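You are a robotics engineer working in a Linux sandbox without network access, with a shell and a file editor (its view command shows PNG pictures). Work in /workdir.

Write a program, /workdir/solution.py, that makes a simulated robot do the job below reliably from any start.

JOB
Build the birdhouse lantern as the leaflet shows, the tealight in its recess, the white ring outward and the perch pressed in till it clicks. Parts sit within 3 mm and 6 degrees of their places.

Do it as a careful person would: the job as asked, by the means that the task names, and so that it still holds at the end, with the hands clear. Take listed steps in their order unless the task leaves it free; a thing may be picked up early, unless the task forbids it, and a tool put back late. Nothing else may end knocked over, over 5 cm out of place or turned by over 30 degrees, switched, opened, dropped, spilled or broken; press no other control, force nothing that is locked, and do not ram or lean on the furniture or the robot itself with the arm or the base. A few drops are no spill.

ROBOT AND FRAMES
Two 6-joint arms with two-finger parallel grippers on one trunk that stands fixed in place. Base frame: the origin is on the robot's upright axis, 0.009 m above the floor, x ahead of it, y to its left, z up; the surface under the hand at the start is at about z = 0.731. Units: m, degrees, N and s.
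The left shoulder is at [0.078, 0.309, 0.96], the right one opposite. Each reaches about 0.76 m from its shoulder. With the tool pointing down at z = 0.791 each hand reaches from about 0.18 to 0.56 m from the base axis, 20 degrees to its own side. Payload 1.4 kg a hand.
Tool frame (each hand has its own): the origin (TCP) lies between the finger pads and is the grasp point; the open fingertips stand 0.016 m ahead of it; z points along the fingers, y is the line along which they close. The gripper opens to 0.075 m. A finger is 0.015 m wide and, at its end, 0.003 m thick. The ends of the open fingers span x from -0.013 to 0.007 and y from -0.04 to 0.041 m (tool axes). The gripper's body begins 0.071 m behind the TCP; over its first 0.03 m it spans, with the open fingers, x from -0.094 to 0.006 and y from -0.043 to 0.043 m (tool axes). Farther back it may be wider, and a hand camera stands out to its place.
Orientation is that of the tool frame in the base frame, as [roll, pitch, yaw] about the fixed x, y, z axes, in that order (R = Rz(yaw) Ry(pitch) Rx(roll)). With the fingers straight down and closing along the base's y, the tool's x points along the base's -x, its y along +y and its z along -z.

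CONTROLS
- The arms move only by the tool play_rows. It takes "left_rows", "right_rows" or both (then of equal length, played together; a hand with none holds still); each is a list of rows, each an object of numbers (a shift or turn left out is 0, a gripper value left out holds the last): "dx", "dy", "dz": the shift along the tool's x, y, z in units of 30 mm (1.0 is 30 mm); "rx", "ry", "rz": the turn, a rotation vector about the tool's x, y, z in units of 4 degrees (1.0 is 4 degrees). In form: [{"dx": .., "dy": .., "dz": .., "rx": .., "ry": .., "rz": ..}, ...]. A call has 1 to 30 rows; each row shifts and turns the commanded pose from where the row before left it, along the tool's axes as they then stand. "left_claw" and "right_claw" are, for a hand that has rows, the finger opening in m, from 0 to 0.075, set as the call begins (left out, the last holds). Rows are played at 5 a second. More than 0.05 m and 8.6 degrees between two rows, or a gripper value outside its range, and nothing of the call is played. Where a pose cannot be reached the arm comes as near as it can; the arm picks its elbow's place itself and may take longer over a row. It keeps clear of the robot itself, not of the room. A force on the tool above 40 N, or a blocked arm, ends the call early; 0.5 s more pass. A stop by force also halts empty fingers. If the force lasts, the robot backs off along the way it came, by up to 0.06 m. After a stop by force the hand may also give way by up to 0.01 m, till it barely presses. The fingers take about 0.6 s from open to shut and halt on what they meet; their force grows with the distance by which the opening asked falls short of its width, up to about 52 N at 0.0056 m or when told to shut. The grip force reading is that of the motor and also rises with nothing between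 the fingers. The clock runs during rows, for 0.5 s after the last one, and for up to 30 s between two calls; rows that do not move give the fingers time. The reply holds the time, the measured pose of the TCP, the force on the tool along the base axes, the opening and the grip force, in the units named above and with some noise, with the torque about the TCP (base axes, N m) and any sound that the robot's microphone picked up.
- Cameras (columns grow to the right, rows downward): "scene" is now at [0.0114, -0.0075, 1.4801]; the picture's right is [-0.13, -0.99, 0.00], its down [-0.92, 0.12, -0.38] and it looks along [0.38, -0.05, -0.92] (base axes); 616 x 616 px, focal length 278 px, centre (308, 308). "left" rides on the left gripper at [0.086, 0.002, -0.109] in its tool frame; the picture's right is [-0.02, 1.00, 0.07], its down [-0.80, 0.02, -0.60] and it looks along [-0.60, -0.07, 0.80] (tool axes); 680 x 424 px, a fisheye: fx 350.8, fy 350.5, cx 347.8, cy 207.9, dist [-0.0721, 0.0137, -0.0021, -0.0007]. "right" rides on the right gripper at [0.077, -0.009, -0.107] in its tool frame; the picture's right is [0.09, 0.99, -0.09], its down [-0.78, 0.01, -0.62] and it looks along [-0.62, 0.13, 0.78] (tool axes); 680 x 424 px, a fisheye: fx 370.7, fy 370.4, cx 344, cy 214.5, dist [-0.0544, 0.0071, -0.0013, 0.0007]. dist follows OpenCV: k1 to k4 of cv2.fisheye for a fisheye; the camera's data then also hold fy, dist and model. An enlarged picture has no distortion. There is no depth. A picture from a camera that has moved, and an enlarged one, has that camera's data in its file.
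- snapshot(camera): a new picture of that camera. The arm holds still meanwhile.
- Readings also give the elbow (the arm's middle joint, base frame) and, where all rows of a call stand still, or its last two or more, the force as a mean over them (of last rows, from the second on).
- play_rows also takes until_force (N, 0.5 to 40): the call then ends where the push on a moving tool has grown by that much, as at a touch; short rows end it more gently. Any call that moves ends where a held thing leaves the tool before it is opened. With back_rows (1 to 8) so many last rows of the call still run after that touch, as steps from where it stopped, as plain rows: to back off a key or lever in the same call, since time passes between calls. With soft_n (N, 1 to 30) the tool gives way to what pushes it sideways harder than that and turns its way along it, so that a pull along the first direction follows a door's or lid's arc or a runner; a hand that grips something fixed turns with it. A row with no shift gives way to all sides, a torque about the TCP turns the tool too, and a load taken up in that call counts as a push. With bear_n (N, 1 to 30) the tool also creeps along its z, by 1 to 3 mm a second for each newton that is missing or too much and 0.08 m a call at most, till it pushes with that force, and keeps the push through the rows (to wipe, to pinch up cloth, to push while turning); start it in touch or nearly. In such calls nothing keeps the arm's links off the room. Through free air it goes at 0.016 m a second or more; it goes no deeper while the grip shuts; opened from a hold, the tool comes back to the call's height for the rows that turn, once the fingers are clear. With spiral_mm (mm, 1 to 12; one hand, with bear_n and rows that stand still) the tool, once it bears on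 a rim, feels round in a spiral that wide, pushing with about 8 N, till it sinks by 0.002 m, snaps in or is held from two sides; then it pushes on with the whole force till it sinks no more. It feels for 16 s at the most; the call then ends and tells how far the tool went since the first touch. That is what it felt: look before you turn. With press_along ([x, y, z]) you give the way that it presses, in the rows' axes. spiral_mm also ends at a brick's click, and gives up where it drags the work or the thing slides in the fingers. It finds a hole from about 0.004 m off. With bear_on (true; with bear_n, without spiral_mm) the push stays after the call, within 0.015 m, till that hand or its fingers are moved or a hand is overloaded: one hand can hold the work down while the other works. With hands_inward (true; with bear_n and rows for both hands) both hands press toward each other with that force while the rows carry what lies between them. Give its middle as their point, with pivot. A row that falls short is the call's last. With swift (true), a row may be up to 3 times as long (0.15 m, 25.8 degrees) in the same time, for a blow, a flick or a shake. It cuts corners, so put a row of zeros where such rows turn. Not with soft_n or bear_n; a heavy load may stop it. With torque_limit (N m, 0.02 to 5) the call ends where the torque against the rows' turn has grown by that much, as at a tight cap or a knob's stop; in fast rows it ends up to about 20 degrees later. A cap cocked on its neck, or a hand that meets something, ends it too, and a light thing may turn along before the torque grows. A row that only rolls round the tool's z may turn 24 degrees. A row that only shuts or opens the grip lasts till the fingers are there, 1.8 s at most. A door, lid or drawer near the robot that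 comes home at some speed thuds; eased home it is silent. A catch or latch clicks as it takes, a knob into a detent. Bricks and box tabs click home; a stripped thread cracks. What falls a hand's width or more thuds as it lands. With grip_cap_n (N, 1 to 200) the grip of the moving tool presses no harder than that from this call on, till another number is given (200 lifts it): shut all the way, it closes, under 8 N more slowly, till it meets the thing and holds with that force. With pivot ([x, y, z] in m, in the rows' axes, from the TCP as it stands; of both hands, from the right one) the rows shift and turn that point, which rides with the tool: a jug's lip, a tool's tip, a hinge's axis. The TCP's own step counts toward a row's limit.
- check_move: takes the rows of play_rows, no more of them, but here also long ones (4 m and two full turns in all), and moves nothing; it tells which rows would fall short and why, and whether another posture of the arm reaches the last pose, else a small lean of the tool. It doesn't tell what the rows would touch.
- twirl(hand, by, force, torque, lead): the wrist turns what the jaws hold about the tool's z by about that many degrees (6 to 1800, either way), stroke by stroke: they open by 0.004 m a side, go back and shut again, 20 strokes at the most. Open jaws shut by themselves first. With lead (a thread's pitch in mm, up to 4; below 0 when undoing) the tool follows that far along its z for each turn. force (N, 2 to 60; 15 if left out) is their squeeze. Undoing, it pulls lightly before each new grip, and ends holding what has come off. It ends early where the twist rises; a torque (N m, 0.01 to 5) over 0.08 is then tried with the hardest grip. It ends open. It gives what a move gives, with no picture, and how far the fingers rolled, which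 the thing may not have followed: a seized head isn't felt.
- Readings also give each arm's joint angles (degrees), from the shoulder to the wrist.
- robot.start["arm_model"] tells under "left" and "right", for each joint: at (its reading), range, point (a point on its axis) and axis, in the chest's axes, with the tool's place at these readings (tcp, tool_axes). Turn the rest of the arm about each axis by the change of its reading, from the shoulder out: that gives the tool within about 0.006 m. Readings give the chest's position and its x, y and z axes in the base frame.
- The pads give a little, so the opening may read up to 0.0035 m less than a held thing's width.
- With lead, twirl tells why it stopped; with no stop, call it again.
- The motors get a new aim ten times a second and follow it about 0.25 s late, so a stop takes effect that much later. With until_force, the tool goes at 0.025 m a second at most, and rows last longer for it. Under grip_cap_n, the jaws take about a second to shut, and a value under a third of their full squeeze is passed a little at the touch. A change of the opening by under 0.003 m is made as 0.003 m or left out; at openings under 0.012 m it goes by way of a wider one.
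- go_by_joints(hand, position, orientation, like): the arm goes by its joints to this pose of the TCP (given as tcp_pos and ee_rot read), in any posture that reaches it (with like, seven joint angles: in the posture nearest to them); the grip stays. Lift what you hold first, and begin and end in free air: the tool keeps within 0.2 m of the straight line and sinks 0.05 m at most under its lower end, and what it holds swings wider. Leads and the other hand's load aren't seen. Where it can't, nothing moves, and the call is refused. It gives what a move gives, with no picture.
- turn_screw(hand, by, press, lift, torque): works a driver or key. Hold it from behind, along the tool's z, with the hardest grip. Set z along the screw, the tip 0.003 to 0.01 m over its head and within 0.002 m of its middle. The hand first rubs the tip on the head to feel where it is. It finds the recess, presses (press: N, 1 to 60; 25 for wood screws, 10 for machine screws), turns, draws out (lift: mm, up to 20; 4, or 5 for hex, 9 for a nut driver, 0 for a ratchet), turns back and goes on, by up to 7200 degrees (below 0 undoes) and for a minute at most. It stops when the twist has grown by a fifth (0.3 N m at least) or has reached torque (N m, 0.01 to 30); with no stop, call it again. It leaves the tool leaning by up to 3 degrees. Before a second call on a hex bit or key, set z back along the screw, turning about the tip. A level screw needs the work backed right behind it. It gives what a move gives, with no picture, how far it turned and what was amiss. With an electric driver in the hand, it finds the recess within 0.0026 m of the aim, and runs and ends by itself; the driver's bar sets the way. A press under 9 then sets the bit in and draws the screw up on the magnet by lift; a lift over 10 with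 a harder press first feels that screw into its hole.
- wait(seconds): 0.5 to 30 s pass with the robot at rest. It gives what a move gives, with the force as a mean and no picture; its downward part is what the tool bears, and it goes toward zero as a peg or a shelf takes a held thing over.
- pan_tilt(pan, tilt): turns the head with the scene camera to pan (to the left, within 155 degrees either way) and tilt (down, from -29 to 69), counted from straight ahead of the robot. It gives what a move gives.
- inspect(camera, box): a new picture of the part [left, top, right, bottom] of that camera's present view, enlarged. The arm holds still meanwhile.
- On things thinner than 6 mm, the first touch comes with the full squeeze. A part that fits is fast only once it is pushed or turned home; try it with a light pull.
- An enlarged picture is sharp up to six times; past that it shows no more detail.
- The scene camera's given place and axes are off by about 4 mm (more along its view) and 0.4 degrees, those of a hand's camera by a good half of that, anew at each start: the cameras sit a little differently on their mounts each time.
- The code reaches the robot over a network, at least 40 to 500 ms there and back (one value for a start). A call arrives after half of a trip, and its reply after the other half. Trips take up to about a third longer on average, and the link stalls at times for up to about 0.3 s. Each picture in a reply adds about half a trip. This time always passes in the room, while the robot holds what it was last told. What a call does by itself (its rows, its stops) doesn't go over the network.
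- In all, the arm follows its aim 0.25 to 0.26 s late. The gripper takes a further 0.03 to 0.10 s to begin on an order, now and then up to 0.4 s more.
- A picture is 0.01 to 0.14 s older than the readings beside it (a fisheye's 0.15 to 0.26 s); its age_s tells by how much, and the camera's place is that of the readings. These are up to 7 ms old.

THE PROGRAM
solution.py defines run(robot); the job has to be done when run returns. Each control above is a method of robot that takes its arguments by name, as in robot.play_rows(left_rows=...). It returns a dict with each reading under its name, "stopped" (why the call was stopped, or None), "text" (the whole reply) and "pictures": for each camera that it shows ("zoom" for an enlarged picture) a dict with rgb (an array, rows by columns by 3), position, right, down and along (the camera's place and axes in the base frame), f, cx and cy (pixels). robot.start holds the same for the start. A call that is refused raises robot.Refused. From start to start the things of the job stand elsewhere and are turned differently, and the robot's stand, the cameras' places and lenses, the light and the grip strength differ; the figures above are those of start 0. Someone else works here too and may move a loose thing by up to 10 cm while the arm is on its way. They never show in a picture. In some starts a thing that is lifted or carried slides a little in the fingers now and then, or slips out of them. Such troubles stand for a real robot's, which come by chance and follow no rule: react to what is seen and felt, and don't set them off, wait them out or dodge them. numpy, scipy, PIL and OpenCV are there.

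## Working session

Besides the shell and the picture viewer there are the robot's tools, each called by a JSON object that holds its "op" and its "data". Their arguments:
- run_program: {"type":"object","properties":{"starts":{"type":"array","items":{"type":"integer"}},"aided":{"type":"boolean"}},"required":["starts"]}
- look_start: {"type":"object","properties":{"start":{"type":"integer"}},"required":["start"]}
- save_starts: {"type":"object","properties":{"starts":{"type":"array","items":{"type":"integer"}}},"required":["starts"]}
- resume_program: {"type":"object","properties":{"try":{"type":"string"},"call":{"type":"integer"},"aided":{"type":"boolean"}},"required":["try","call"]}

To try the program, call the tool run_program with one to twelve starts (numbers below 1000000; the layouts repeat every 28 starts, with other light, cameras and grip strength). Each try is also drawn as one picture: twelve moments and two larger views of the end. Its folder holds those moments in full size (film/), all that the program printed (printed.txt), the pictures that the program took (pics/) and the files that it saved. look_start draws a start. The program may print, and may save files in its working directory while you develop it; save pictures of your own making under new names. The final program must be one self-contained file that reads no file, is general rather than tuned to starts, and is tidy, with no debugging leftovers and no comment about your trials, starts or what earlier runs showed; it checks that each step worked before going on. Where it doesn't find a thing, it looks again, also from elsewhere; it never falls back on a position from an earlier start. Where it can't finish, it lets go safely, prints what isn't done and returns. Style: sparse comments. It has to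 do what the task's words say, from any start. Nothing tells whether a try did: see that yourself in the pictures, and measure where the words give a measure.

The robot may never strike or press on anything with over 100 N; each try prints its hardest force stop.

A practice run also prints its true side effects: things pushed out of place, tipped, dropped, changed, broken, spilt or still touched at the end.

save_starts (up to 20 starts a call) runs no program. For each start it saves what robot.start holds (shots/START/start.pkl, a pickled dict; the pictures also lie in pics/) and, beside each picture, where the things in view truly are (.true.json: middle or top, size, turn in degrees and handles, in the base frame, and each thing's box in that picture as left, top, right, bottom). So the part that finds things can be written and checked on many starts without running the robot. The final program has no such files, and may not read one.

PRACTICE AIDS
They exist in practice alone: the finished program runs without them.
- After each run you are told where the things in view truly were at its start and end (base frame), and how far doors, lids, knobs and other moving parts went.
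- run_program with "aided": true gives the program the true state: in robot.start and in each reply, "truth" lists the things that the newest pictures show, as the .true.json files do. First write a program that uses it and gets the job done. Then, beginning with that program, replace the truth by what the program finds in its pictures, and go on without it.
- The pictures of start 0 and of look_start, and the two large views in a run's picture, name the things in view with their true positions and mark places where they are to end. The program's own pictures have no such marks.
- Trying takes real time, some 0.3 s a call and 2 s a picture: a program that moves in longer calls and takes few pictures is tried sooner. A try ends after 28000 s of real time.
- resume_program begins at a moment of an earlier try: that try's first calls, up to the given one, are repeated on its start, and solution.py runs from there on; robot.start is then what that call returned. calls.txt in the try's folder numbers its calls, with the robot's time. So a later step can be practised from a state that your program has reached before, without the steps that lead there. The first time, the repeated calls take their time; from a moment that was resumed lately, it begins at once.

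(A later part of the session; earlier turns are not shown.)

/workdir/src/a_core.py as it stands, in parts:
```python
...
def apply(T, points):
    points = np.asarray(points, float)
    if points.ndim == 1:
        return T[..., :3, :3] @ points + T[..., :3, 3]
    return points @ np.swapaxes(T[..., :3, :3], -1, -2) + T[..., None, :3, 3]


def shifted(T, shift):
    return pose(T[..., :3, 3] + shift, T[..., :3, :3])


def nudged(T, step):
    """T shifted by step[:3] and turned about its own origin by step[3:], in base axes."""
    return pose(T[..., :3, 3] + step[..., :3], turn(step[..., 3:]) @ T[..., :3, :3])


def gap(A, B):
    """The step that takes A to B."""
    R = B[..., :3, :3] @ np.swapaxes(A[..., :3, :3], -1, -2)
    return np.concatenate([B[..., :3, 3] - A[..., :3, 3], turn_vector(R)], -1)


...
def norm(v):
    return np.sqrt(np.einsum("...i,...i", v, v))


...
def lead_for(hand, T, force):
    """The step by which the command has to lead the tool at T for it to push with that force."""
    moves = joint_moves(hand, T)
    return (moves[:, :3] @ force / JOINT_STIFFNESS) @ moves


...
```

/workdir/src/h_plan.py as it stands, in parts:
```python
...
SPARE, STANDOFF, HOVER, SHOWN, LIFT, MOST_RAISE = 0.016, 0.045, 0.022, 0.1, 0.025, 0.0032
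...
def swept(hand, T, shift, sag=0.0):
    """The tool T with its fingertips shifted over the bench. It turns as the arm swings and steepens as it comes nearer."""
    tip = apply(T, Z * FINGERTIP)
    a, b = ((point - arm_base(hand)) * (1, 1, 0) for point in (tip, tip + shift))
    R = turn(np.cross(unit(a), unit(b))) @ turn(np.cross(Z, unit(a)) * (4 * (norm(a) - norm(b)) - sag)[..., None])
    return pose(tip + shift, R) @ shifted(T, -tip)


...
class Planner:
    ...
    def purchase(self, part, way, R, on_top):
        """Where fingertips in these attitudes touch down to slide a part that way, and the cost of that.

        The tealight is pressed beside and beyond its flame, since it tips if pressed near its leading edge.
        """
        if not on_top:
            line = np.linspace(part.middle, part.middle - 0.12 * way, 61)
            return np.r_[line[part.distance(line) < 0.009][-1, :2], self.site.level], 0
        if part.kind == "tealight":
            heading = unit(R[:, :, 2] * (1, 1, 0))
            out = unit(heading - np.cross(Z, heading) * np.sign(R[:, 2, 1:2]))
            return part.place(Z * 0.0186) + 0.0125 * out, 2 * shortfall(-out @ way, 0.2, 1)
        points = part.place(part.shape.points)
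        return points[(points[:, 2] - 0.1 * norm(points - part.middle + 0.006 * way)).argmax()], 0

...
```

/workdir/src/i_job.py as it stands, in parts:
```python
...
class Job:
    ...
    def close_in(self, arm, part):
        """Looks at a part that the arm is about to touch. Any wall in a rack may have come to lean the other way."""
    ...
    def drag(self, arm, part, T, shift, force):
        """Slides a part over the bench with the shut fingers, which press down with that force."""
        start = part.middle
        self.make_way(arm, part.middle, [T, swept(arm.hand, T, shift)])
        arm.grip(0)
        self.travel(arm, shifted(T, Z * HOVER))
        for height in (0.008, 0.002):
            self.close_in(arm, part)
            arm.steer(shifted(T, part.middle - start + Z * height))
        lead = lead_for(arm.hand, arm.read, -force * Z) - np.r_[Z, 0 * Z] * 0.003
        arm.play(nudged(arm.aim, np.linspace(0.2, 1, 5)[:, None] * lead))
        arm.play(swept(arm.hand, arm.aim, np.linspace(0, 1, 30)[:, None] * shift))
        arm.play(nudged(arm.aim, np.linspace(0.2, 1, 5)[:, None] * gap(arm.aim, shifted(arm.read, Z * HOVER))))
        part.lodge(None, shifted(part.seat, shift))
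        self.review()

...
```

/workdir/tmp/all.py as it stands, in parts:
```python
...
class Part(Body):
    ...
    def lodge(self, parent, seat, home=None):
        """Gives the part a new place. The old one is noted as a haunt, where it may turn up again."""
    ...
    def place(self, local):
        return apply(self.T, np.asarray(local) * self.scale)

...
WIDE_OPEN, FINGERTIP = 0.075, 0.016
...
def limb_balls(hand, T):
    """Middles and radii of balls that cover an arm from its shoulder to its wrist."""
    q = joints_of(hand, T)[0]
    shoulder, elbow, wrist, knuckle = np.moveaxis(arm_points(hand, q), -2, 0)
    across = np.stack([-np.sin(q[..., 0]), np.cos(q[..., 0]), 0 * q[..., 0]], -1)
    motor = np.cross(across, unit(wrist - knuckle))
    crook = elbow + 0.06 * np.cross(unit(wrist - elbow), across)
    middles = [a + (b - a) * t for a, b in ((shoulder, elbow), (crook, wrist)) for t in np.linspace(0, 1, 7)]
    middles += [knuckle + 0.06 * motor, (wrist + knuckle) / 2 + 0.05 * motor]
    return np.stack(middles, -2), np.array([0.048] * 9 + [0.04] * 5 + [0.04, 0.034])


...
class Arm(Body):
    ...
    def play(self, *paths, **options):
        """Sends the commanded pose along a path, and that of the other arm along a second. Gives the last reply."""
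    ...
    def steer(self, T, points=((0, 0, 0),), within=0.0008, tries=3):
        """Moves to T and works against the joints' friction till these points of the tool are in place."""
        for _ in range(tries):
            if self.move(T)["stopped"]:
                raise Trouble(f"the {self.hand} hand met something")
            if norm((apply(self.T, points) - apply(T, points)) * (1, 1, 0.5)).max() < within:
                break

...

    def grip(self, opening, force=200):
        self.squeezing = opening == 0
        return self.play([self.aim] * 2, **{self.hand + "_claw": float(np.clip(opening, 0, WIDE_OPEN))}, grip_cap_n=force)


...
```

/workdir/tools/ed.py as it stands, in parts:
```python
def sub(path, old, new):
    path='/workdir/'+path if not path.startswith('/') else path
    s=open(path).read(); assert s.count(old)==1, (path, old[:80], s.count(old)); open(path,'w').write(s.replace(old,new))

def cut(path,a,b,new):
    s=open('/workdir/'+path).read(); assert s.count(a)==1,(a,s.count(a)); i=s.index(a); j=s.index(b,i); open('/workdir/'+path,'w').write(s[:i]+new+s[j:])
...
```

```bash
cd /workdir && sed -n 330,647p src/i_job.py
```

```text
    def aim_for(self, seat):
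        """Sets a wall's seat between the grooves as the posts truly stand."""
        if seat.kind in WALLS:
            posts = [part for part in self.house() if part.kind == "post"]
            grooves = np.concatenate([post.place([(0.008, 0, 0.08), (0, 0.008, 0.08)]) for post in posts])
            a, b = (grooves[norm(grooves - tip).argmin()] for tip in apply(seat.T, tips_of(seat)))
            seat.put(upright((a + b) / 2 - Z * depth_of(seat), np.arctan2(*(b - a)[1::-1])))

    def watch(self, arm, seat, touching=False):
        """Looks at the house and the held part. Gives how far the part's tips are from their places.

        The perch is mostly hidden at its hole, so it counts as firm in the hand.
        """
        part, firm = arm.load, seat.kind == "perch"
        seen = self.site.look([*self.house(), part], self.site.arms, not touching, [] if firm else [part], touching)
        self.aim_for(seat)
        misses = apply(part.T, tips_of(part)) - apply(seat.T, tips_of(part))
        self.site.reckon()
        if max(seen.pop(part, 0), firm) < SEEN:
            self.miss(part, f"the {part.kind} is not to be seen in the hand")
        if max(seen.values(), default=0) < SEEN:
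            raise Trouble("the house is not where it was")
        if not alike(inverse(part.seat), self.hold, 0.013):
            raise Surprise(f"the {part.kind} has slid in the hand")
        return misses

    def peck(self, arm, seat, back=None):
        """Lines the held part up with its place and sets it a little way in, again and again till it goes.

        Misses correct the aim. On a rim, large ones come from sliding off after the touch, so they hardly count.
        For a level push, the other hand stays at its place on the back of the house.
        """
        part, depth, way = arm.load, depth_of(seat), way_out(seat)
        across = 2 * np.array([np.cross(Z, way), Z]) if back else seat.T[:3, :2].T
        dip, drift = min(0.007, 0.8 * depth), np.zeros(3)
        for offset in PECKS:
            if back:
                arm.other.steer(shifted(back.T, -way * 0.0015))
            aside, tips = offset @ across - drift, apply(part.seat, tips_of(part))
            arm.steer(tool_for(part, seat, depth + 0.005), tips)
            self.watch(arm, seat)
            arm.steer(shifted(tool_for(part, seat, depth + 0.0015), aside), tips, 0.0003, 6)
            inside = shifted(tool_for(part, seat, depth - dip), aside)
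            for _ in range(2):
                if met := arm.move(inside, 0.0012, until_force=7)["stopped"]:
                    arm.ease(*unit(across))
                    arm.move(shifted(arm.T, -way * 0.002), 0.001)
                misses = self.watch(arm, seat, True)
                sunk = depth - (misses @ way).max()
                if sunk > (0.6 if back else 0.4) * dip:
                    return
                slip = np.cross(way, np.cross(misses.mean(0), way))
                drift = 0.8 * drift + slip * (0.65 if back else 0.5 * np.exp(-(norm(slip) / 0.0022) ** 2))
                if met or sunk < 0.001:
                    break
                inside = shifted(arm.T, way * (sunk - dip))
            arm.move(shifted(arm.T, way * 0.005), 0.003)
        raise Trouble(f"the {part.kind} does not go in")

    def lower(self, arm, seat, slide):
        """Takes the part down into its place in stages, easing it sideways where it binds."""
        part, depth = arm.load, depth_of(seat)
        self.make_way(arm, entry_of(seat), [tool_for(part, seat, height) for height in (0, depth + HOVER)])
        self.travel(arm, tool_for(part, seat, depth + HOVER))
        self.watch(arm, seat)
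        self.peck(arm, seat)
        for height in np.arange(depth - 0.02, slide + 0.008, -0.022):
            arm.ease(seat.T[:3, 1])
            arm.move(tool_for(part, seat, height), 0.005, until_force=9)
        for _ in range(5):
            arm.move(tool_for(part, seat, slide - 0.0005), 0.003, until_force=9)
            if self.watch(arm, seat, True)[:, 2].max() < slide + 0.0025:
                return
            arm.ease(seat.T[:3, 0], seat.T[:3, 1])
        raise Trouble(f"the {part.kind} sticks")

    def centre_roof(self, arm):
        """Nothing guides the roof along its ridge, so the open hand round it or the bird slides it to the middle.

        The scene camera tells the roof's direction well, and the height at which it rests gives its distance.
        """
        (roof,), opening = self.site.all_of("roof"), arm.opening
        for _ in range(8):
            self.site.look(self.house(), [], True, [roof])
            ridge, sight = self.floor.T[:3, 1], roof.middle - self.site.head.origin
            roof.put(shifted(roof.T, sight * (roof.home[2, 3] - roof.seat[2, 3]) / sight[2]))
            off = (roof.origin - self.floor.origin) @ ridge
            if not 0.0011 < abs(off) < 0.012:
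                break
            arm.grip(0)
            arm.steer(shifted(arm.T, -off * ridge), within=0.0003)
            arm.grip(opening)

    def back_up(self, arm, seat):
        """Takes the arm's shut fingers to the gable wall, right behind the perch. Gives their place on it."""
        (wall,), way = self.site.all_of("gable wall"), way_out(seat)
        cost, T = self.planner.backing(arm, seat, [*self.site.things, arm.other])
        if not np.isfinite(cost):
            raise Trouble("the house can't be held from behind")
        back = Body(inverse(wall.T) @ T, wall)
        arm.grip(0)
        self.travel(arm, shifted(back.T, -way * HOVER))
        self.watch(arm.other, seat)
        return back

    def squeeze(self, arm, seat, back):
        """Lets both hands push harder and harder along the perch's line. Tells whether it clicked.

        The wrist gives way unseen by the readings, so the hand is steered back before the perch swivels in the fingers.
        """
        arms, ways = (arm, arm.other), np.outer((-1, 1), way_out(seat))
        swivel, give = unit(np.cross(ways[1], arm.T[:3, 1])), 0.0
        for step in range(30):
            if step and step % 2 == 0:
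                (miss,) = self.watch(arm, seat, True)
                if step > 2 and miss @ ways[1] > 0.55 * depth_of(seat):
                    break
                give += 0.7 * (miss @ swivel - np.clip(miss @ swivel, -0.0012, 0.0012))
            errors = np.array([gap(arm.T, shifted(tool_for(arm.load, seat, 0), -give * swivel)), gap(arm.other.T, back.T)])
            errors[:, :3] -= ways * (errors[:, :3] * ways).sum() / 2
            reply = arm.play(*([nudged(a.aim, 0.7 * error + lead_for(a.hand, a.read, 1.8 * way))]
                               for a, error, way in zip(arms, errors, ways)))
            if "click" in reply["text"] or "snap" in reply["text"]:
                return True
            if reply["stopped"] or (arm.force - arm.other.force) @ ways[1] > 2 * MOST_PUSH:
                break
        return False

    def press(self, arm, seat):
        """Pushes the perch home while the other hand backs the house."""
        part, depth, way = arm.load, depth_of(seat), way_out(seat)
        shown = shifted(tool_for(part, seat, depth + HOVER), Z * SHOWN)
        self.make_way(arm, (shown @ part.seat)[:3, 3], [shown])
        self.travel(arm, shown)
        self.check_hold(arm, self.house())
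        self.travel(arm, tool_for(part, seat, depth + HOVER))
        back = self.back_up(arm.other, seat)
        try:
            self.peck(arm, seat, back)
            clicked = self.squeeze(arm, seat, back)
        finally:
            arm.play(*(nudged(a.aim, np.linspace(0.1, 1, 10)[:, None] * gap(a.aim, a.read)) for a in (arm, arm.other)))
            arm.other.move(shifted(arm.other.T, -way * HOVER))
        if not clicked:
            raise Trouble("the perch did not click")

    def draw_back(self, arm, seat):
        """Takes a held part that is at its place out of it again."""
        if arm.load:
            way, step = way_out(seat), gap(arm.load.T, drawn_out(seat, depth_of(seat) + HOVER))[:3]
            if step @ way > 0 and norm(np.cross(step, way)) < 0.02:
                arm.move(shifted(arm.T, way * (step @ way)), 0.006)

    def put_in(self, arm, seat, slide):
        part = arm.load
        try:
            if part.kind == "perch":
                self.press(arm, seat)
            else:
                self.lower(arm, seat, slide)
        except Trouble:
            self.draw_back(arm, seat)
            raise
        part.lodge(seat.parent, seat.seat, seat.seat)
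        arm.grip(arm.opening + SPARE - 0.003)
        if part.kind in ("roof", "bird"):
            self.centre_roof(arm)
        arm.move(backed(arm.T, 0.035))
        for again in (False, True):
            if again:
                part.seat = seat.seat
                self.make_way(arm.other, part.middle, [])
            seen = self.site.look(self.house(), self.site.arms, again, [part])
            if part.kind == "perch" or seen.get(part, 0) > SEEN and all(map(sits_in, part.chain[:-1])):
                return
        self.miss(part, f"the {part.kind} did not stay in its place")

    # ---- searching

    def surveys(self, first):
        """The given survey, then those that the hands' cameras make from above the bench."""
        yield first
        for arm in [arm for arm in self.site.arms if not arm.load]:
            for swing in (20, -15, -50):
                with contextlib.suppress(Trouble):
                    self.travel(arm, tool_at(arm.hand, np.array([swing * SIDE[arm.hand], 22, -8, -14, 0, 0]) * DEG))
                    yield from self.site.glance(arm)
            self.park()

    def hunt(self, part, scene):
        """Searches for a lost part, first in the scene camera's survey. Each search in a row is more thorough."""
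        enough = LIKELY + 0.12 * self.hunts[part]
        self.hunts[part] += 1
        found, traces = [(FOUND, None)], Traces(self.site, scene, part.kind) if part.haunts else None
        for survey in self.surveys(scene):
            survey.traces = traces
            for batch in survey.sightings(part):
                found = best_first(found + batch)
                if found[0][0] > enough:
                    return found[0][1]
        return found[0][1]

    def review(self):
        """Backs off and finds out how things stand."""
        for arm in self.site.arms:
            if not arm.load and arm.squeezing and arm.opening > 0.001:
                arm.grip(arm.opening + 0.012)
        self.park()
        scene = self.site.recheck()
        for part in [part for part in self.site.parts if part.lost]:
            if (self.hunts[part] < 2 or part.kind == self.undone()[0]) and (match := self.hunt(part, scene)):
                part.lodge(match.parent, match.seat)
                part.askew, part.signs = match.askew, match.signs
                scene.blockers.append(part)

    # ---- the course of the work

    def step(self, kind):
        """Does the next thing that gets a part of this kind nearer to its place."""
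        for arm in self.site.arms:
            if arm.load and arm.load.kind != kind and not (arm.load.kind == "roof" and self.shelve(arm.load)):
                self.lay_aside(arm)
                raise Trouble(f"the {kind} has to go in first")
        if all(part.lost for part in self.loose(kind)):
            raise Trouble(f"the {kind} is not to be found")
        rack = next((part.parent for part in self.loose(kind) if part.parent and not part.held), None)
        burden = functools.partial(self.planner.burden, rack, kind)
        movable = {self.floor, *self.loose("roof")} if kind in WALLS else set()
        if rack and self.rearrange(rack, burden, 18 if self.drags[rack] else 8, movable):
            return
        if kind in WALLS[1:] and not self.front:
            if self.rearrange(self.floor, lambda limit: min(self.rehearse(front, limit) for front in (1, -1)), 24):
                return
            self.front = min((1, -1), key=self.rehearse)
        plan = self.next_plan(kind)
        if self.bring_nearer(plan):
            return
        if not np.isfinite(plan.cost) or plan.part.held and self.hunts[plan.part] > 2:
            if plan.part.held:
                self.lay_aside(plan.part.parent)
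            elif not plan.part.parent:
                plan.part.lose()
            raise Trouble(f"there is no way to take the {kind} to its place")
        self.carry_out(plan)

    def carry_out(self, plan):
        try:
            arm = self.fetch(plan)
            if self.floor in plan.seat.chain:
                self.put_in(arm, plan.seat, plan.slide)
                self.planner.flops.clear()
            else:
                self.set_down(arm, plan.seat)
        except Trouble as trouble:
            if not isinstance(trouble, Surprise):
                self.planner.flops.append(self.hold)
            raise

    def undone(self):
        return [kind for kind in self.order if not self.floor or self.loose(kind)]

    def prepare(self):
        """The two high walls are one step. One that is hard to reach goes first, while the other can still move the rack."""
        self.park()
        self.site.find_kit()
        self.floor = self.site.parts[0]
        self.order[3:5] = sorted(ORDER[3:5], key=lambda kind: -max(self.planner.strain(*self.site.all_of(kind)), 16))
        for arm in self.site.arms:
            self.site.calibrate(arm)

    def build(self):
        setbacks, sure = collections.Counter(), not any(part.lost for part in self.site.parts)
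        while self.undone() or not sure:
            try:
                if sure:
                    self.step(self.undone()[0])
                    sure = bool(self.undone())
                else:
                    self.review()
                    sure = True
            except self.mishaps as mishap:
                print("Setback:", mishap)
                setbacks[str(mishap)] += 1
                if setbacks[str(mishap)] > MOST_REPEATS or setbacks.total() > MOST_SETBACKS:
                    raise
                sure = isinstance(mishap, Surprise)

    def tidy(self):
        """Puts back the racks that had to be emptied away from their places."""
        for rack in [thing for thing in self.drags if thing.kind.endswith("rack")]:
            while self.planner.astray(rack):
                if self.drags[rack] > MOST_DRAGS + 2 or not self.put_back(rack):
                    raise Trouble(f"the {rack.kind} can't be put back")
                self.build()

    def stand_down(self):
        """Empties the hands and takes them clear of the bench."""
        for arm in self.site.arms:
            with contextlib.suppress(*self.mishaps):
                if arm.load:
                    self.lay_aside(arm)
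                elif arm.squeezing:
                    arm.grip(arm.opening + 0.012)
        with contextlib.suppress(*self.mishaps):
            self.park()


def run(robot):
    job = Job(robot)
    try:
        job.prepare()
        job.build()
        job.tidy()
    except job.mishaps as mishap:
        print("Giving up:", mishap)
    finally:
        job.stand_down()
    print("Not in place: " + ", ".join(job.undone()) if job.undone() else "The lantern is built.")
```

```bash
cd /workdir && cp -r src old/src_v15 && cat tmp/dr.py && cat exp/t6.py && cat exp/hook.py && cat tools/ed.py && sed -n 1,80p tmp/fake.py
```

```text
exec(open('/workdir/tools/dev.py').read())
import re
for d in ['057_start39','057_start54','059_start78','060_start82','062_start207','066_start319','068_start375','068_start381','071_start431','071_start446']:
    L=open(f'runs/{d}/log.txt').read().split('\n')
    if not os.path.exists(f'runs/{d}/trace.pkl'): continue
    tr=pickle.load(open(f'runs/{d}/trace.pkl','rb'))
    for i,l in enumerate(L):
        if l.startswith('DRAG') and 'tealight' in l:
            hand=l.split()[3]; looks=[m for x in L[i:i+40] if (m:=re.match(r' L(\d+) c(\d+)',x))][:2]; n,c0=int(looks[1][1]),int(looks[1][2])
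            res=next(x for x in L[i:] if x.startswith('dragged'))
            job,a=load_look(d,n); s=job.site; s.study(*a); arm=s.arms[HANDS.index(hand)]; (t,)=s.all_of('tealight')
            tips=lambda:(lambda p:(p[p[:,2].argmin()]-t.place(Z*0.0186))*1000)(apply(arm.T,FINGERTIPS))
            print(d,l[l.index('['):],res[8:22],'q',(joints_of(hand,arm.read)[0]/DEG).round(),'lead',(lead_for(hand,arm.read,-8*Z)[:3]*1000).round())
            out=[]
            for c in [c for c in sorted(tr) if c>c0][:6]:
                arm.note(tr[c]); out.append('%s f%s'%(tips().round().astype(int).tolist(),arm.force.round().astype(int).tolist()))
                if norm(tips()[:2])>28: break
            print('    ',*out[-3:])
def run(robot):
    hooks(); blind=robot.start['time']>800; p='068_start389/job729.pkl' if blind else '066_start319/job578.pkl'
    job=resumed(robot,p); job.order=job.order[:6]; job.mishaps=(Trouble,); globals().update(MOST_SETBACKS=3,MOST_REPEATS=2)
    old=Job.peck
    def peck(s,arm,seat,back=None):
        for k in range(3*blind):
            old(s,arm,seat,back); print('ENTERED'); s.draw_back(arm,seat)
        old(s,arm,seat,back); print('ENTERED')
    Job.peck=peck
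    try: job.build()
    except Exception: oops()
    dump_end(job)

# ================================================================ dev hooks
import pickle, time, traceback, copyreg
np.set_printoptions(precision=4, suppress=True, linewidth=200)
def mm(g): return '[%.1f %.1f %.1f | %.1f %.1f %.1f]'%(*(g[:3]*1000),*(g[3:6]/DEG))
def yaw_of(T): return np.arctan2(T[1, 0], T[0, 0])
def _ride(self, parent): T, self.parent = self.T, parent; self.put(T)
Body.ride=_ride
def freeze(o,memo):
    if isinstance(o,(Body,Errors,Site,Job,Planner,Clutter,Survey)):
        if id(o) in memo: return memo[id(o)][0]
        d={'__c':type(o).__name__}; memo[id(o)]=(d,o)
        for k,v in o.__dict__.items():
            if k in('robot','colours','shape','mishaps','traces','map') or k=='tiles' or k=='first_survey' and not memo.get('full'): continue
            d[k]=cv2.imencode('.jpg',v,[1,96,cv2.IMWRITE_JPEG_SAMPLING_FACTOR,cv2.IMWRITE_JPEG_SAMPLING_FACTOR_444] if o.dist is None and (o.f[0]>340 or o.size[0]!=616) else [1,10])[1] if k=='rgb' else freeze(v,memo)
        return d
    if isinstance(o,(list,tuple)): return type(o)(freeze(v,memo) for v in o)
    if isinstance(o,dict): return {'__d':freeze(list(o.items()),memo)}
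    return o
def thaw(d,memo,robot=None):
    if isinstance(d,dict) and '__c' in d:
        if id(d) in memo: return memo[id(d)]
        o=memo[id(d)]=object.__new__(globals()[d['__c']])
        for k,v in d.items():
            if k!='__c': setattr(o,k,thaw(v,memo,robot))
        if isinstance(o,View): View.__init__(o,cv2.imdecode(o.rgb,1),o.seat,o.f,o.centre,o.dist,o.parent)
        if isinstance(o,Part): o.__dict__={**Part(o.kind,o.seat).__dict__,**o.__dict__}
        if isinstance(o,(Arm,Site)): o.robot=robot
        if isinstance(o,Planner): o.__dict__.setdefault('goals',[]); o.snags=collections.Counter()
        if isinstance(o,Clutter): o.parent=None
        if isinstance(o,Site): o.__dict__.setdefault('clutter',[])
        if isinstance(o,Job): o.mishaps=(Trouble,); o.__dict__.setdefault('order',list(ORDER)); o.drags=collections.Counter(o.drags if isinstance(o.drags,dict) else {}); o.hunts=collections.Counter()
        return o
    if isinstance(d,(list,tuple)): return type(d)(thaw(v,memo,robot) for v in d)
    if isinstance(d,dict): return dict(thaw(d['__d'],memo,robot))
    return d
LOG={'n':0,'calls':0,'t0':time.time(),'job':None}
def wrap_method(cls,name,before=None,after=None):
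    old=getattr(cls,name)
    def new(self,*a,**k):
        c=before(self,*a,**k) if before else None
        r=old(self,*a,**k)
        if after: after(self,r,c,*a,**k)
        return r
    setattr(cls,name,new)
def short(p): return p.kind[:3]+('R' if 'rack' in p.kind else '')+('*' if isinstance(p.parent,Arm) else '')
def hooks():
    import builtins; f=open('log.txt','w'); globals()['print']=lambda *a,**k: builtins.print(*a,**{**k,'file':f,'flush':True})
    def sb(s,*a,**k):
        LOG['n']+=1; pickle.dump(freeze((LOG['job'],a),{}),open('look%03d.pkl'%LOG['n'],'wb')); return [x.T for x in s.arms],{p:p.seat for p in s.parts}
    def sa(s,r,c,views,parts,unsure,*a):
        print(' L%d c%d'%(LOG['n'],LOG['calls']),''.join(v.chain[-1].hand[0] if v.parent else 's' for v in views),' '.join('%s%.0f'%(short(p),q*100) for p,q in r.items()),
              *[x.hand[0]+mm(gap(T,x.T)) for x,T in zip(s.arms,c[0]) if norm(gap(T,x.T)[:3])>.0015],*[short(p)+mm(gap(c[1][p],p.seat)) for p in parts if p in c[1] and (p in unsure or norm(gap(c[1][p],p.seat)[:3])>.0012)])
    wrap_method(Site,'study',sb,sa)
    wrap_method(Site,'register',None,lambda s,r,c,v,*a:r or print('  view dropped',v.chain[-1].hand if v.parent else 'scene'))
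    def pa(s,p,c,*a):
        G=p.grasps.T[p.holds]; pit=lambda T:round(np.degrees(np.arctan2(-T[2,0],-T[2,2])))
        print('PLAN c%d t%.0f cpu%.0f'%(LOG['calls'],time.time()-LOG['t0'],time.process_time()),p.part.kind,'%.1f'%p.cost,p.arm.hand,(p.grasps.contacts[p.holds]*1000).round().tolist(),'pitch',pit(p.part.T@G[0]),pit(p.seat.T@G[-1]),'skew','%d/%d'%tuple(np.round(p.skew/DEG)),'slide',p.slide,(p.seat.seat[:2,3]*1000).round(),'' if p.seat.parent else 'RELAY')
    for name in ('step','review','press'): wrap_method(Job,name,lambda s,*a:pickle.dump(freeze((s,a),{'full':1}),open('job%03d.pkl'%LOG['calls'],'wb')))
    wrap_method(Job,'fetch',lambda s,p:pa(s,p,0))
    wrap_method(Job,'drag',lambda s,arm,root,T,shift,f:(print('DRAG c%d'%LOG['calls'],root.kind,arm.hand,(shift*1000).round()[:2],'%dN'%f),root.T)[1],lambda s,r,c,arm,root,*a:print('dragged',mm(gap(c,root.T))))
    def ha(s,m,c,part,scene): print('HUNT c%d'%LOG['calls'],part.kind,*LOG.pop('sight',[]),*((m.parent and m.parent.kind,(m.middle*1000).round(),'lean %.0f'%(lean_of(m.T)/DEG),'askew'*m.askew) if m else ['NONE']),'%.0fs'%(time.process_time()-c))
    wrap_method(Job,'hunt',lambda *a:time.process_time(),ha)
    def sightings(s,part,old=Survey.sightings):
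        LOG.setdefault('sight',[]).append('/')
        for b in old(s,part): LOG['sight'].append('%.0f'%(100*max([q for q,_ in b],default=0))); yield b
    Survey.sightings=sightings
    wrap_method(Job,'centre_roof',None,lambda s,*a:print('ROOF off %.1f'%((s.site.all_of('roof')[0].origin-s.floor.origin)@s.floor.T[:3,1]*1000)))
    wrap_method(Job,'lay_aside',lambda s,a:print('ASIDE c%d'%LOG['calls'],a.load.kind))
    xy=lambda g:'(%.0f %.0f %.0f)'%(*g[:2]*1000,g[5]/DEG)
    wrap_method(Job,'shove',lambda s,p:(print('SHOVE c%d'%LOG['calls'],p.seat.kind,p.part.kind[:3],p.arm.hand[0],'%.1f'%p.cost,xy(gap(s.site.first_places[p.part.chain[-1]].T,p.seat.T))),p.part.chain[-1])[1],lambda s,_,r,p:print('shoved',xy(gap(s.site.first_places[r].T,r.T))))
    def wa(s,r,c,arm,seat,*a,**k):
        part=arm.load; way=way_out(seat); F=np.column_stack([np.cross(Z, way), Z, way]) if part.kind == "perch" else seat.T[:3, :3]
        miss=r
        print('   miss',*(((miss-way*depth_of(seat))@F)*1000).round(1).tolist(),(gap(seat.T, part.T)[3:]@F/DEG).round(1).tolist(),(arm.force@F).round().astype(int).tolist())
    wrap_method(Job,'watch',None,wa)
    wrap_method(Arm,'grip',None,lambda s,r,c,o,*a:o==0 and print('  grip c%d %.1f mm %.1f N'%(LOG['calls'],s.opening*1000,r[s.hand+'_grasp_force'])))
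    wrap_method(Job,'__init__',lambda s,*a:LOG.update(job=s))
class Spy:
    def __init__(self,robot): self.r=robot; self.start=robot.start; self.Refused=robot.Refused
    def __getattr__(self,n):
        def call(**k):
            r=getattr(self.r,n)(**k); LOG['calls']+=1
            if n=='play_rows': LOG.setdefault('trace',{})[LOG['calls']]={**{k:v for k,v in r.items() if k not in('pictures','text')},**{a.hand+'_aim':a.aim for a in LOG['job'].site.arms}}
            odd=[l for l in r['text'].split('\n') if not l.startswith(('time','left_','right_','chest','head','left joints','right joints','stops so far')) and l.strip()] if n=='play_rows' else []
            if r['stopped'] or odd: print('  !c%d'%LOG['calls'],' '.join(odd).replace('approached as far as the arm can','')[:260])
            return r
        return call
def resumed(robot,path):
    o=thaw(pickle.load(open('/workdir/runs/'+path,'rb')),{},Spy(robot)); job=o[0] if isinstance(o,tuple) else o; LOG['job']=job
    for a in job.site.arms: a.note(robot.start)
    return job
def dump_end(job): pickle.dump(LOG.get('trace'),open('trace.pkl','wb')); pickle.dump(freeze(job,{'full':1}),open('end.pkl','wb')); print('END calls',LOG['calls'],'scale %.3f level %.4f'%(job.site.scale,job.site.level))
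def oops():
    import sys; e=sys.exc_info()[1]; print('TROUBLE',e) if isinstance(e,Trouble) else print(traceback.format_exc()[-500:])
def run(robot):
    hooks(); job=Job(Spy(robot)); job.mishaps=(Trouble,); globals().update(MOST_SETBACKS=9,MOST_REPEATS=2)
    try: job.prepare(); job.build(); job.tidy()
    except Exception: oops()
    try: job.stand_down()
    except Exception: oops()
    print('UNDONE',job.undone()); dump_end(job)
def sub(path, old, new):
    path='/workdir/'+path if not path.startswith('/') else path
    s=open(path).read(); assert s.count(old)==1, (path, old[:80], s.count(old)); open(path,'w').write(s.replace(old,new))

def cut(path,a,b,new):
    s=open('/workdir/'+path).read(); assert s.count(a)==1,(a,s.count(a)); i=s.index(a); j=s.index(b,i); open('/workdir/'+path,'w').write(s[:i]+new+s[j:])
J='src/i_job.py'; P='src/h_plan.py'; S='src/g_site.py'; F='src/f_find.py'; R='src/e_robot.py'
"kinematic stand-in: fake.py [starts] [from=kind]"
exec(open('/workdir/tools/dev.py').read())
OUT=[]; W={'w':0}
class Fake:
    Refused=ZeroDivisionError
    def __init__(s,n):
        s.start=pickle.load(open(f'/workdir/shots/{n}/start.pkl','rb')); s.T={h:tool_of(s.start,h) for h in HANDS}; s.o={h:.075 for h in HANDS}; s.t=0
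    def play_rows(s,**k):
        r={'stopped':None,'text':'heard: snap'}
        for h in HANDS:
            for row in k.get(h+'_rows',()):
                v=np.array(list(row.values())); assert norm(v[:3])*.03<=.05 and norm(v[3:])*4<=8.6,v
                s.T[h]=s.T[h]@pose(v[:3]*.03,turn(v[3:]*4*DEG)); s.t+=.2
                if joint_room(h,s.T[h])<-2*DEG and OUT[-1:]!=['LIMIT']: OUT.append('LIMIT')
            if h+'_claw' in k: s.o[h]=k[h+'_claw'] or (W['w'] or (s.o[h] if W['job'].site.arms[HANDS.index(h)].load else 0))
            r|={h+'_tcp_pos':s.T[h][:3,3],h+'_ee_rot':Rotation.from_matrix(s.T[h][:3,:3]).as_euler('xyz',degrees=True),h+'_grip_width':s.o[h],h+'_wrist_force':[0,0,0],h+'_wrist_torque':[0,0,0]}
        return r
def make_job(s):
    job=W['job']=Job(Fake(s)); P,sc,z0=truth_parts(s); site=job.site; site.parts=list(P.values()); site.scale=sc; site.level=z0; job.floor=P['floor']
    for k,p in P.items():
        if p.kind=='post': p.ride(P['post rack'])
        if p.kind in WALLS: p.ride(P['wall rack'])
    f=f'/workdir/tmp/leaf{s}.pkl'
    if not os.path.exists(f): pickle.dump([(l.seat,l.scale) for l in find_leaflets(site.head,z0)],open(f,'wb'))
    site.leaflets=[Part('leaflet',*a) for a in pickle.load(open(f,'rb'))]
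    if os.path.exists(f:=f'/workdir/tmp/clut{s}.pkl'): site.clutter=[object.__new__(Clutter)]; site.clutter[0].__dict__=pickle.load(open(f,'rb'))|{'parent':None}
    site.first_places={p:p.at(p.T) for p in site.parts if not p.parent}
    return job
def text(p):
    G=p.grasps.T[p.holds]; pit=lambda T:round(np.degrees(np.arctan2(-T[2,0],-T[2,2])))
    return '%s:%s%s%.1f(%d,%d%s%s)'%(p.part.kind[:2],p.arm.hand[0],'>'*len(p.meetings)+'_'*(not p.seat.parent),p.cost,pit(p.part.T@G[0]),pit(p.seat.T@G[-1]),(' sk%d/%d'%tuple(np.round(p.skew/DEG)) if p.skew.any() else '')+' EDGE'*int(p.part.kind in WALLS and p.grasps.widths[p.holds].max()>.01),' sl%d'%(p.slide*1000) if p.slide else '')
Site.look=lambda s,parts,*a,**k:{p:1.0 for p in parts}
def pre(s,arm,part,grasps,k,*a): W['w']=grasps.widths[k]
wrap_method(Job,'clasp',pre,lambda *a:W.update(w=0))
wrap_method(Job,'fetch',lambda s,p:OUT.append(text(p) if p.cost>1.5 or 'all' in sys.argv else p.part.kind[0]))
Site.recheck=lambda *a:None
wrap_method(Job,'press',lambda s,arm,seat:OUT.append('%s%.2f'%('BLIND' if (b:=unit(apply(tool_for(arm.load,seat,0),arm.lens.seat[:3,3])-seat.origin)@way_out(seat))<0.3 else 'seen',b)))
wrap_method(Job,'drag',lambda s,arm,root,T,shift,f:OUT.append('DRAG(%s %d %d dip%.0f tilt%.0f head%.0f at %s)'%(root.kind[:3],*(shift[:2]*1000),np.arcsin(-T[2,2])/DEG,np.arcsin(T[2,1])/DEG,np.arctan2(T[1,2],T[0,2])/DEG,((apply(T,Z*FINGERTIP)-root.middle)*1000).round())))
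wrap_method(Job,'shove',lambda s,p:OUT.append('SHOVE(%s by %s %s%.1f: %.0f %.0f %.0f)'%(p.seat.kind[:4],p.part.kind[:3],p.arm.hand[0],p.cost,*((g:=gap(s.site.first_places[p.part.chain[-1]].T,p.seat.T))[:2]*1000),g[5]/DEG)))
SAFE=[]
wrap_method(Planner,'safety',None,lambda s,r,*a:SAFE.append(r))
wrap_method(Planner,'route',lambda *a:SAFE.clear(),lambda s,r,c,arm,T:max(SAFE)<0 and OUT.append('tight%s%.0f'%(arm.hand[0],max(SAFE)*1000)))
_print=print
def print(*a,**k):
    if not str(a[0]).startswith('   press'): _print(*a,**k)
def teleport(job,kind):
    if kind in WALLS[1:] and not job.front: job.front=min((1,-1),key=job.rehearse)
    part=([p for p in job.loose(kind) if isinstance(p.parent,Arm)] or job.loose(kind))[0]; seat=job.free_seats(kind)[0][0]
    part.parent,part.seat,part.home=seat.parent,seat.seat,seat.seat
    for a in job.site.arms: a.load=None
def reset(job):
    for a in job.site.arms:
        a.aim=job.site.robot.T[a.hand]=tool_at(a.hand, np.array([82 * SIDE[a.hand], -20, 18, -20, 0, 0]) * DEG); a.note(job.site.robot.play_rows())
if __name__=='__main__':
  only=[a for a in sys.argv[1:] if not a.isdigit() and a!='all']
  for s in [int(a) for a in sys.argv[1:] if a.isdigit()] or range(28):
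    job=make_job(s); OUT.clear(); t=time.time(); reset(job); job.order[3:5] = sorted(ORDER[3:5], key=lambda kind: -max(job.planner.strain(*job.site.all_of(kind)), 16))
    while job.undone() and len(OUT)<40:
        kind=job.undone()[0]
        if only and kind[:3] not in only: teleport(job,kind); continue
        try: job.step(kind)
        except Trouble as e:
            OUT.append('<<%s>>'%str(e).upper()); teleport(job,kind); reset(job); job.planner.flops.clear()
    print(s,*OUT,*['ASTRAY' for r in job.site.parts if 'rack' in r.kind and job.planner.astray(r)],'%.0fs'%(time.time()-t),flush=True)
```

```bash
cd /workdir && grep -n "def lead_for" -A14 src/a_core.py
```

```text
197:def lead_for(hand, T, force):
198-    """The step by which the command has to lead the tool at T for it to push with that force."""
199-    moves = joint_moves(hand, T)
200-    return (moves[:, :3] @ force / JOINT_STIFFNESS) @ moves
201-
202-
203-def joint_room(hand, T):
204-    """How far the poses T are inside the arm's range, as an angle; below 0 where out of reach."""
205-    q, slack = joints_of(hand, T)
206-    room = np.minimum(q - JOINT_LOW, JOINT_HIGH - q).min(-1)
207-    return np.minimum(room, (slack - 0.002) * 8)
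208-
209-
210-# ---------------------------------------------------------------- cameras
211-
```

```bash
cd /workdir && time python3 tmp/dr.py 2>&1 | tail -40
```

```text
057_start39 [ -90. -156.] 8N [-70.4 -144.0  q [-20.  77. -45. -84.  24.  59.] lead [-26.   8. -41.]
     [9, 10, 4] f[-7, 3, 1] [6, 10, -9] f[-7, 2, 13] [-76, -141, -8] f[4, 2, 10]
057_start54 [-120.    0.] 8N [-96.9 -10.2 - q [  -8.   84.  -50. -100.   13.   67.] lead [-24.   4. -55.]
     [8, 10, 3] f[-4, 1, 2] [8, 9, -11] f[-5, 1, 11] [-86, 7, -12] f[7, 0, 10]
057_start54 [-26.  15.] 8N [-24.1 8.7 5.2 q [-17.  64. -28. -75.   1. -92.] lead [-26.   4. -33.]
     [-13, -1, -8] f[4, -2, 8] [-13, -3, 11] f[-3, 1, 0] [-14, -3, 11] f[4, -1, -2]
059_start78 [-90.   0.] 8N [-75.1 -4.0 3. q [  2.  71. -29. -96.   3. -72.] lead [-26.  -4. -44.]
     [9, -8, 0] f[-6, 1, 2] [9, -8, -8] f[-2, 0, 12] [-58, -8, -7] f[5, 1, 11]
060_start82 [-120.    0.] 8N [-89.9 -4.3 0. q [ -6.  83. -50. -95.   5.  60.] lead [-26.   5. -51.]
     [9, 9, 3] f[-6, 1, 2] [10, 8, -7] f[-2, 0, 11] [-79, 5, -7] f[6, 0, 12]
062_start207 [ -75. -130.] 8N [-21.3 -49.3 - q [-22.  78. -49. -78.  30.  67.] lead [-26.   7. -40.]
     [6, 11, 2] f[-5, 3, 1] [6, 11, -7] f[-2, 1, 12] [-73, -97, -22] f[2, 6, 8]
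062_start207 [-106. -106.] 8N [-77.9 -84.9 - q [ 28.  79. -41. -96.  16.  84.] lead [-24. -13. -51.]
     [-1, 13, 0] f[4, 2, -2] [0, 12, -11] f[-6, -3, 11] [-80, -76, -11] f[0, 2, 14]
066_start319 [ -90. -156.] 8N [-74.7 -151.2  q [-15.  79. -51. -75.   5.  76.] lead [-26.  10. -40.]
     [12, 7, 4] f[-6, 2, 2] [10, 8, -10] f[-7, 2, 12] [-71, -146, -9] f[-1, 4, 11]
068_start375 [ -75. -130.] 8N [-63.6 -122.7  q [-17.  78. -49. -79.  14.  68.] lead [-27.   9. -42.]
     [9, 9, 3] f[0, 0, 1] [9, 8, -8] f[-3, 0, 11] [-58, -117, -7] f[4, 1, 10]
068_start375 [-90.   0.] 8N [-71.6 2.4 -1. q [  20.   68.  -31.  -76.   -9. -101.] lead [-26. -11. -36.]
     [11, -8, 3] f[1, 1, 0] [8, -8, -7] f[0, 0, 12] [-61, -3, -7] f[1, -2, 12]
068_start381 [-8. 29.] 8N [-6.6 18.6 -3. q [-12.  69. -34. -72. -32. -96.] lead [-24.  10. -33.]
     [-12, 11, -7] f[3, -3, 7] [-11, 11, 13] f[-3, 0, -1] [-11, 11, 13] f[-2, 1, -1]
071_start431 [ -90. -156.] 8N [-70.3 -145.6  q [-20.  77. -46. -83.  24.  59.] lead [-26.   8. -41.]
     [9, 10, 2] f[-5, 2, 1] [8, 9, -8] f[1, -1, 11] [-76, -143, -8] f[-2, 4, 10]
071_start446 [-60.   0.] 8N [-43.3 -4.4 4. q [  -6.   83.  -44. -105.    5.   75.] lead [-23.   4. -55.]
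     [5, 11, -21] f[-4, 2, 18] [-26, 8, -9] f[4, 1, 11] [-27, 9, 9] f[0, 0, -2]
071_start446 [-90.   0.] 8N [-1.5 -0.3 18. q [-12.  73. -36. -92.  24.  57.] lead [-27.   4. -43.]
     [7, 11, 1] f[3, -1, 0] [8, 17, -7] f[-1, 3, 8] [-75, 13, -21] f[9, 0, 5]
real	0m2.221s
user	0m2.003s
sys	0m0.199s
```

```bash
cd /workdir && python3 - <<'E'
exec(open('tools/ed.py').read())
sub(R,"np.array([0.048] * 9 + [0.04] * 5 + [0.04, 0.034])","np.array([0.048] * 9 + [0.04] * 4 + [0.05, 0.04, 0.034])")
sub(R,'''    def grip(self, opening, force=200):''','''    def bear_down(self, force, within):
        """Presses down harder and harder, as long as the fingertips keep their place. Tells whether they did."""
        lead, tip = lead_for(self.hand, self.read, -force * Z) - np.r_[Z, 0 * Z] * 0.003, apply(self.read, Z * FINGERTIP)
        for _ in range(5):
            self.play([nudged(self.aim, lead / 5)])
            if norm((apply(self.read, Z * FINGERTIP) - tip)[:2]) > within:
                return False
        return True

    def grip(self, opening, force=200):''')
cut(J,'''        for height in (0.008, 0.002):
''','''        part.lodge(None, shifted(part.seat, shift))''','''        for within in (0.0033, 0.004, np.inf):
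            for height in (0.008, 0.002):
                self.close_in(arm, part)
                arm.steer(shifted(T, part.middle - start + Z * height))
            if firm := arm.bear_down(force, within):
                arm.play(swept(arm.hand, arm.aim, np.linspace(0, 1, 30)[:, None] * shift))
            arm.play(nudged(arm.aim, np.linspace(0.2, 1, 5)[:, None] * gap(arm.aim, shifted(arm.read, Z * HOVER))))
            if firm:
                break
''')
sub(P,"+ 0.0125 * out","+ 0.012 * out")
E
sed -n 270,290p src/i_job.py; time python3 tmp/fake.py 26 11 22 tea
```

```text
    def drag(self, arm, part, T, shift, force):
        """Slides a part over the bench with the shut fingers, which press down with that force."""
        start = part.middle
        self.make_way(arm, part.middle, [T, swept(arm.hand, T, shift)])
        arm.grip(0)
        self.travel(arm, shifted(T, Z * HOVER))
        for within in (0.0033, 0.004, np.inf):
            for height in (0.008, 0.002):
                self.close_in(arm, part)
                arm.steer(shifted(T, part.middle - start + Z * height))
            if firm := arm.bear_down(force, within):
                arm.play(swept(arm.hand, arm.aim, np.linspace(0, 1, 30)[:, None] * shift))
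            arm.play(nudged(arm.aim, np.linspace(0.2, 1, 5)[:, None] * gap(arm.aim, shifted(arm.read, Z * HOVER))))
            if firm:
                break
        part.lodge(None, shifted(part.seat, shift))
        self.review()

    def bring_nearer(self, plan):
        """Slides the part to where it is easier to take. Tells whether there was such a place."""
        part, planner = plan.part, self.planner
26 DRAG(tea -120 0 dip28 tilt-59 head-10 at [13. 11.  6.]) te:l2.7(40,40 sl3) 52s
11 DRAG(tea -75 -129 dip36 tilt-35 head6 at [11. 12.  8.]) te:r3.8(40,40 sl3) 52s
22 DRAG(tea -120 0 dip36 tilt-51 head6 at [10. 15.  6.]) t 41s
real	2m25.248s
user	2m23.718s
sys	0m1.364s
```

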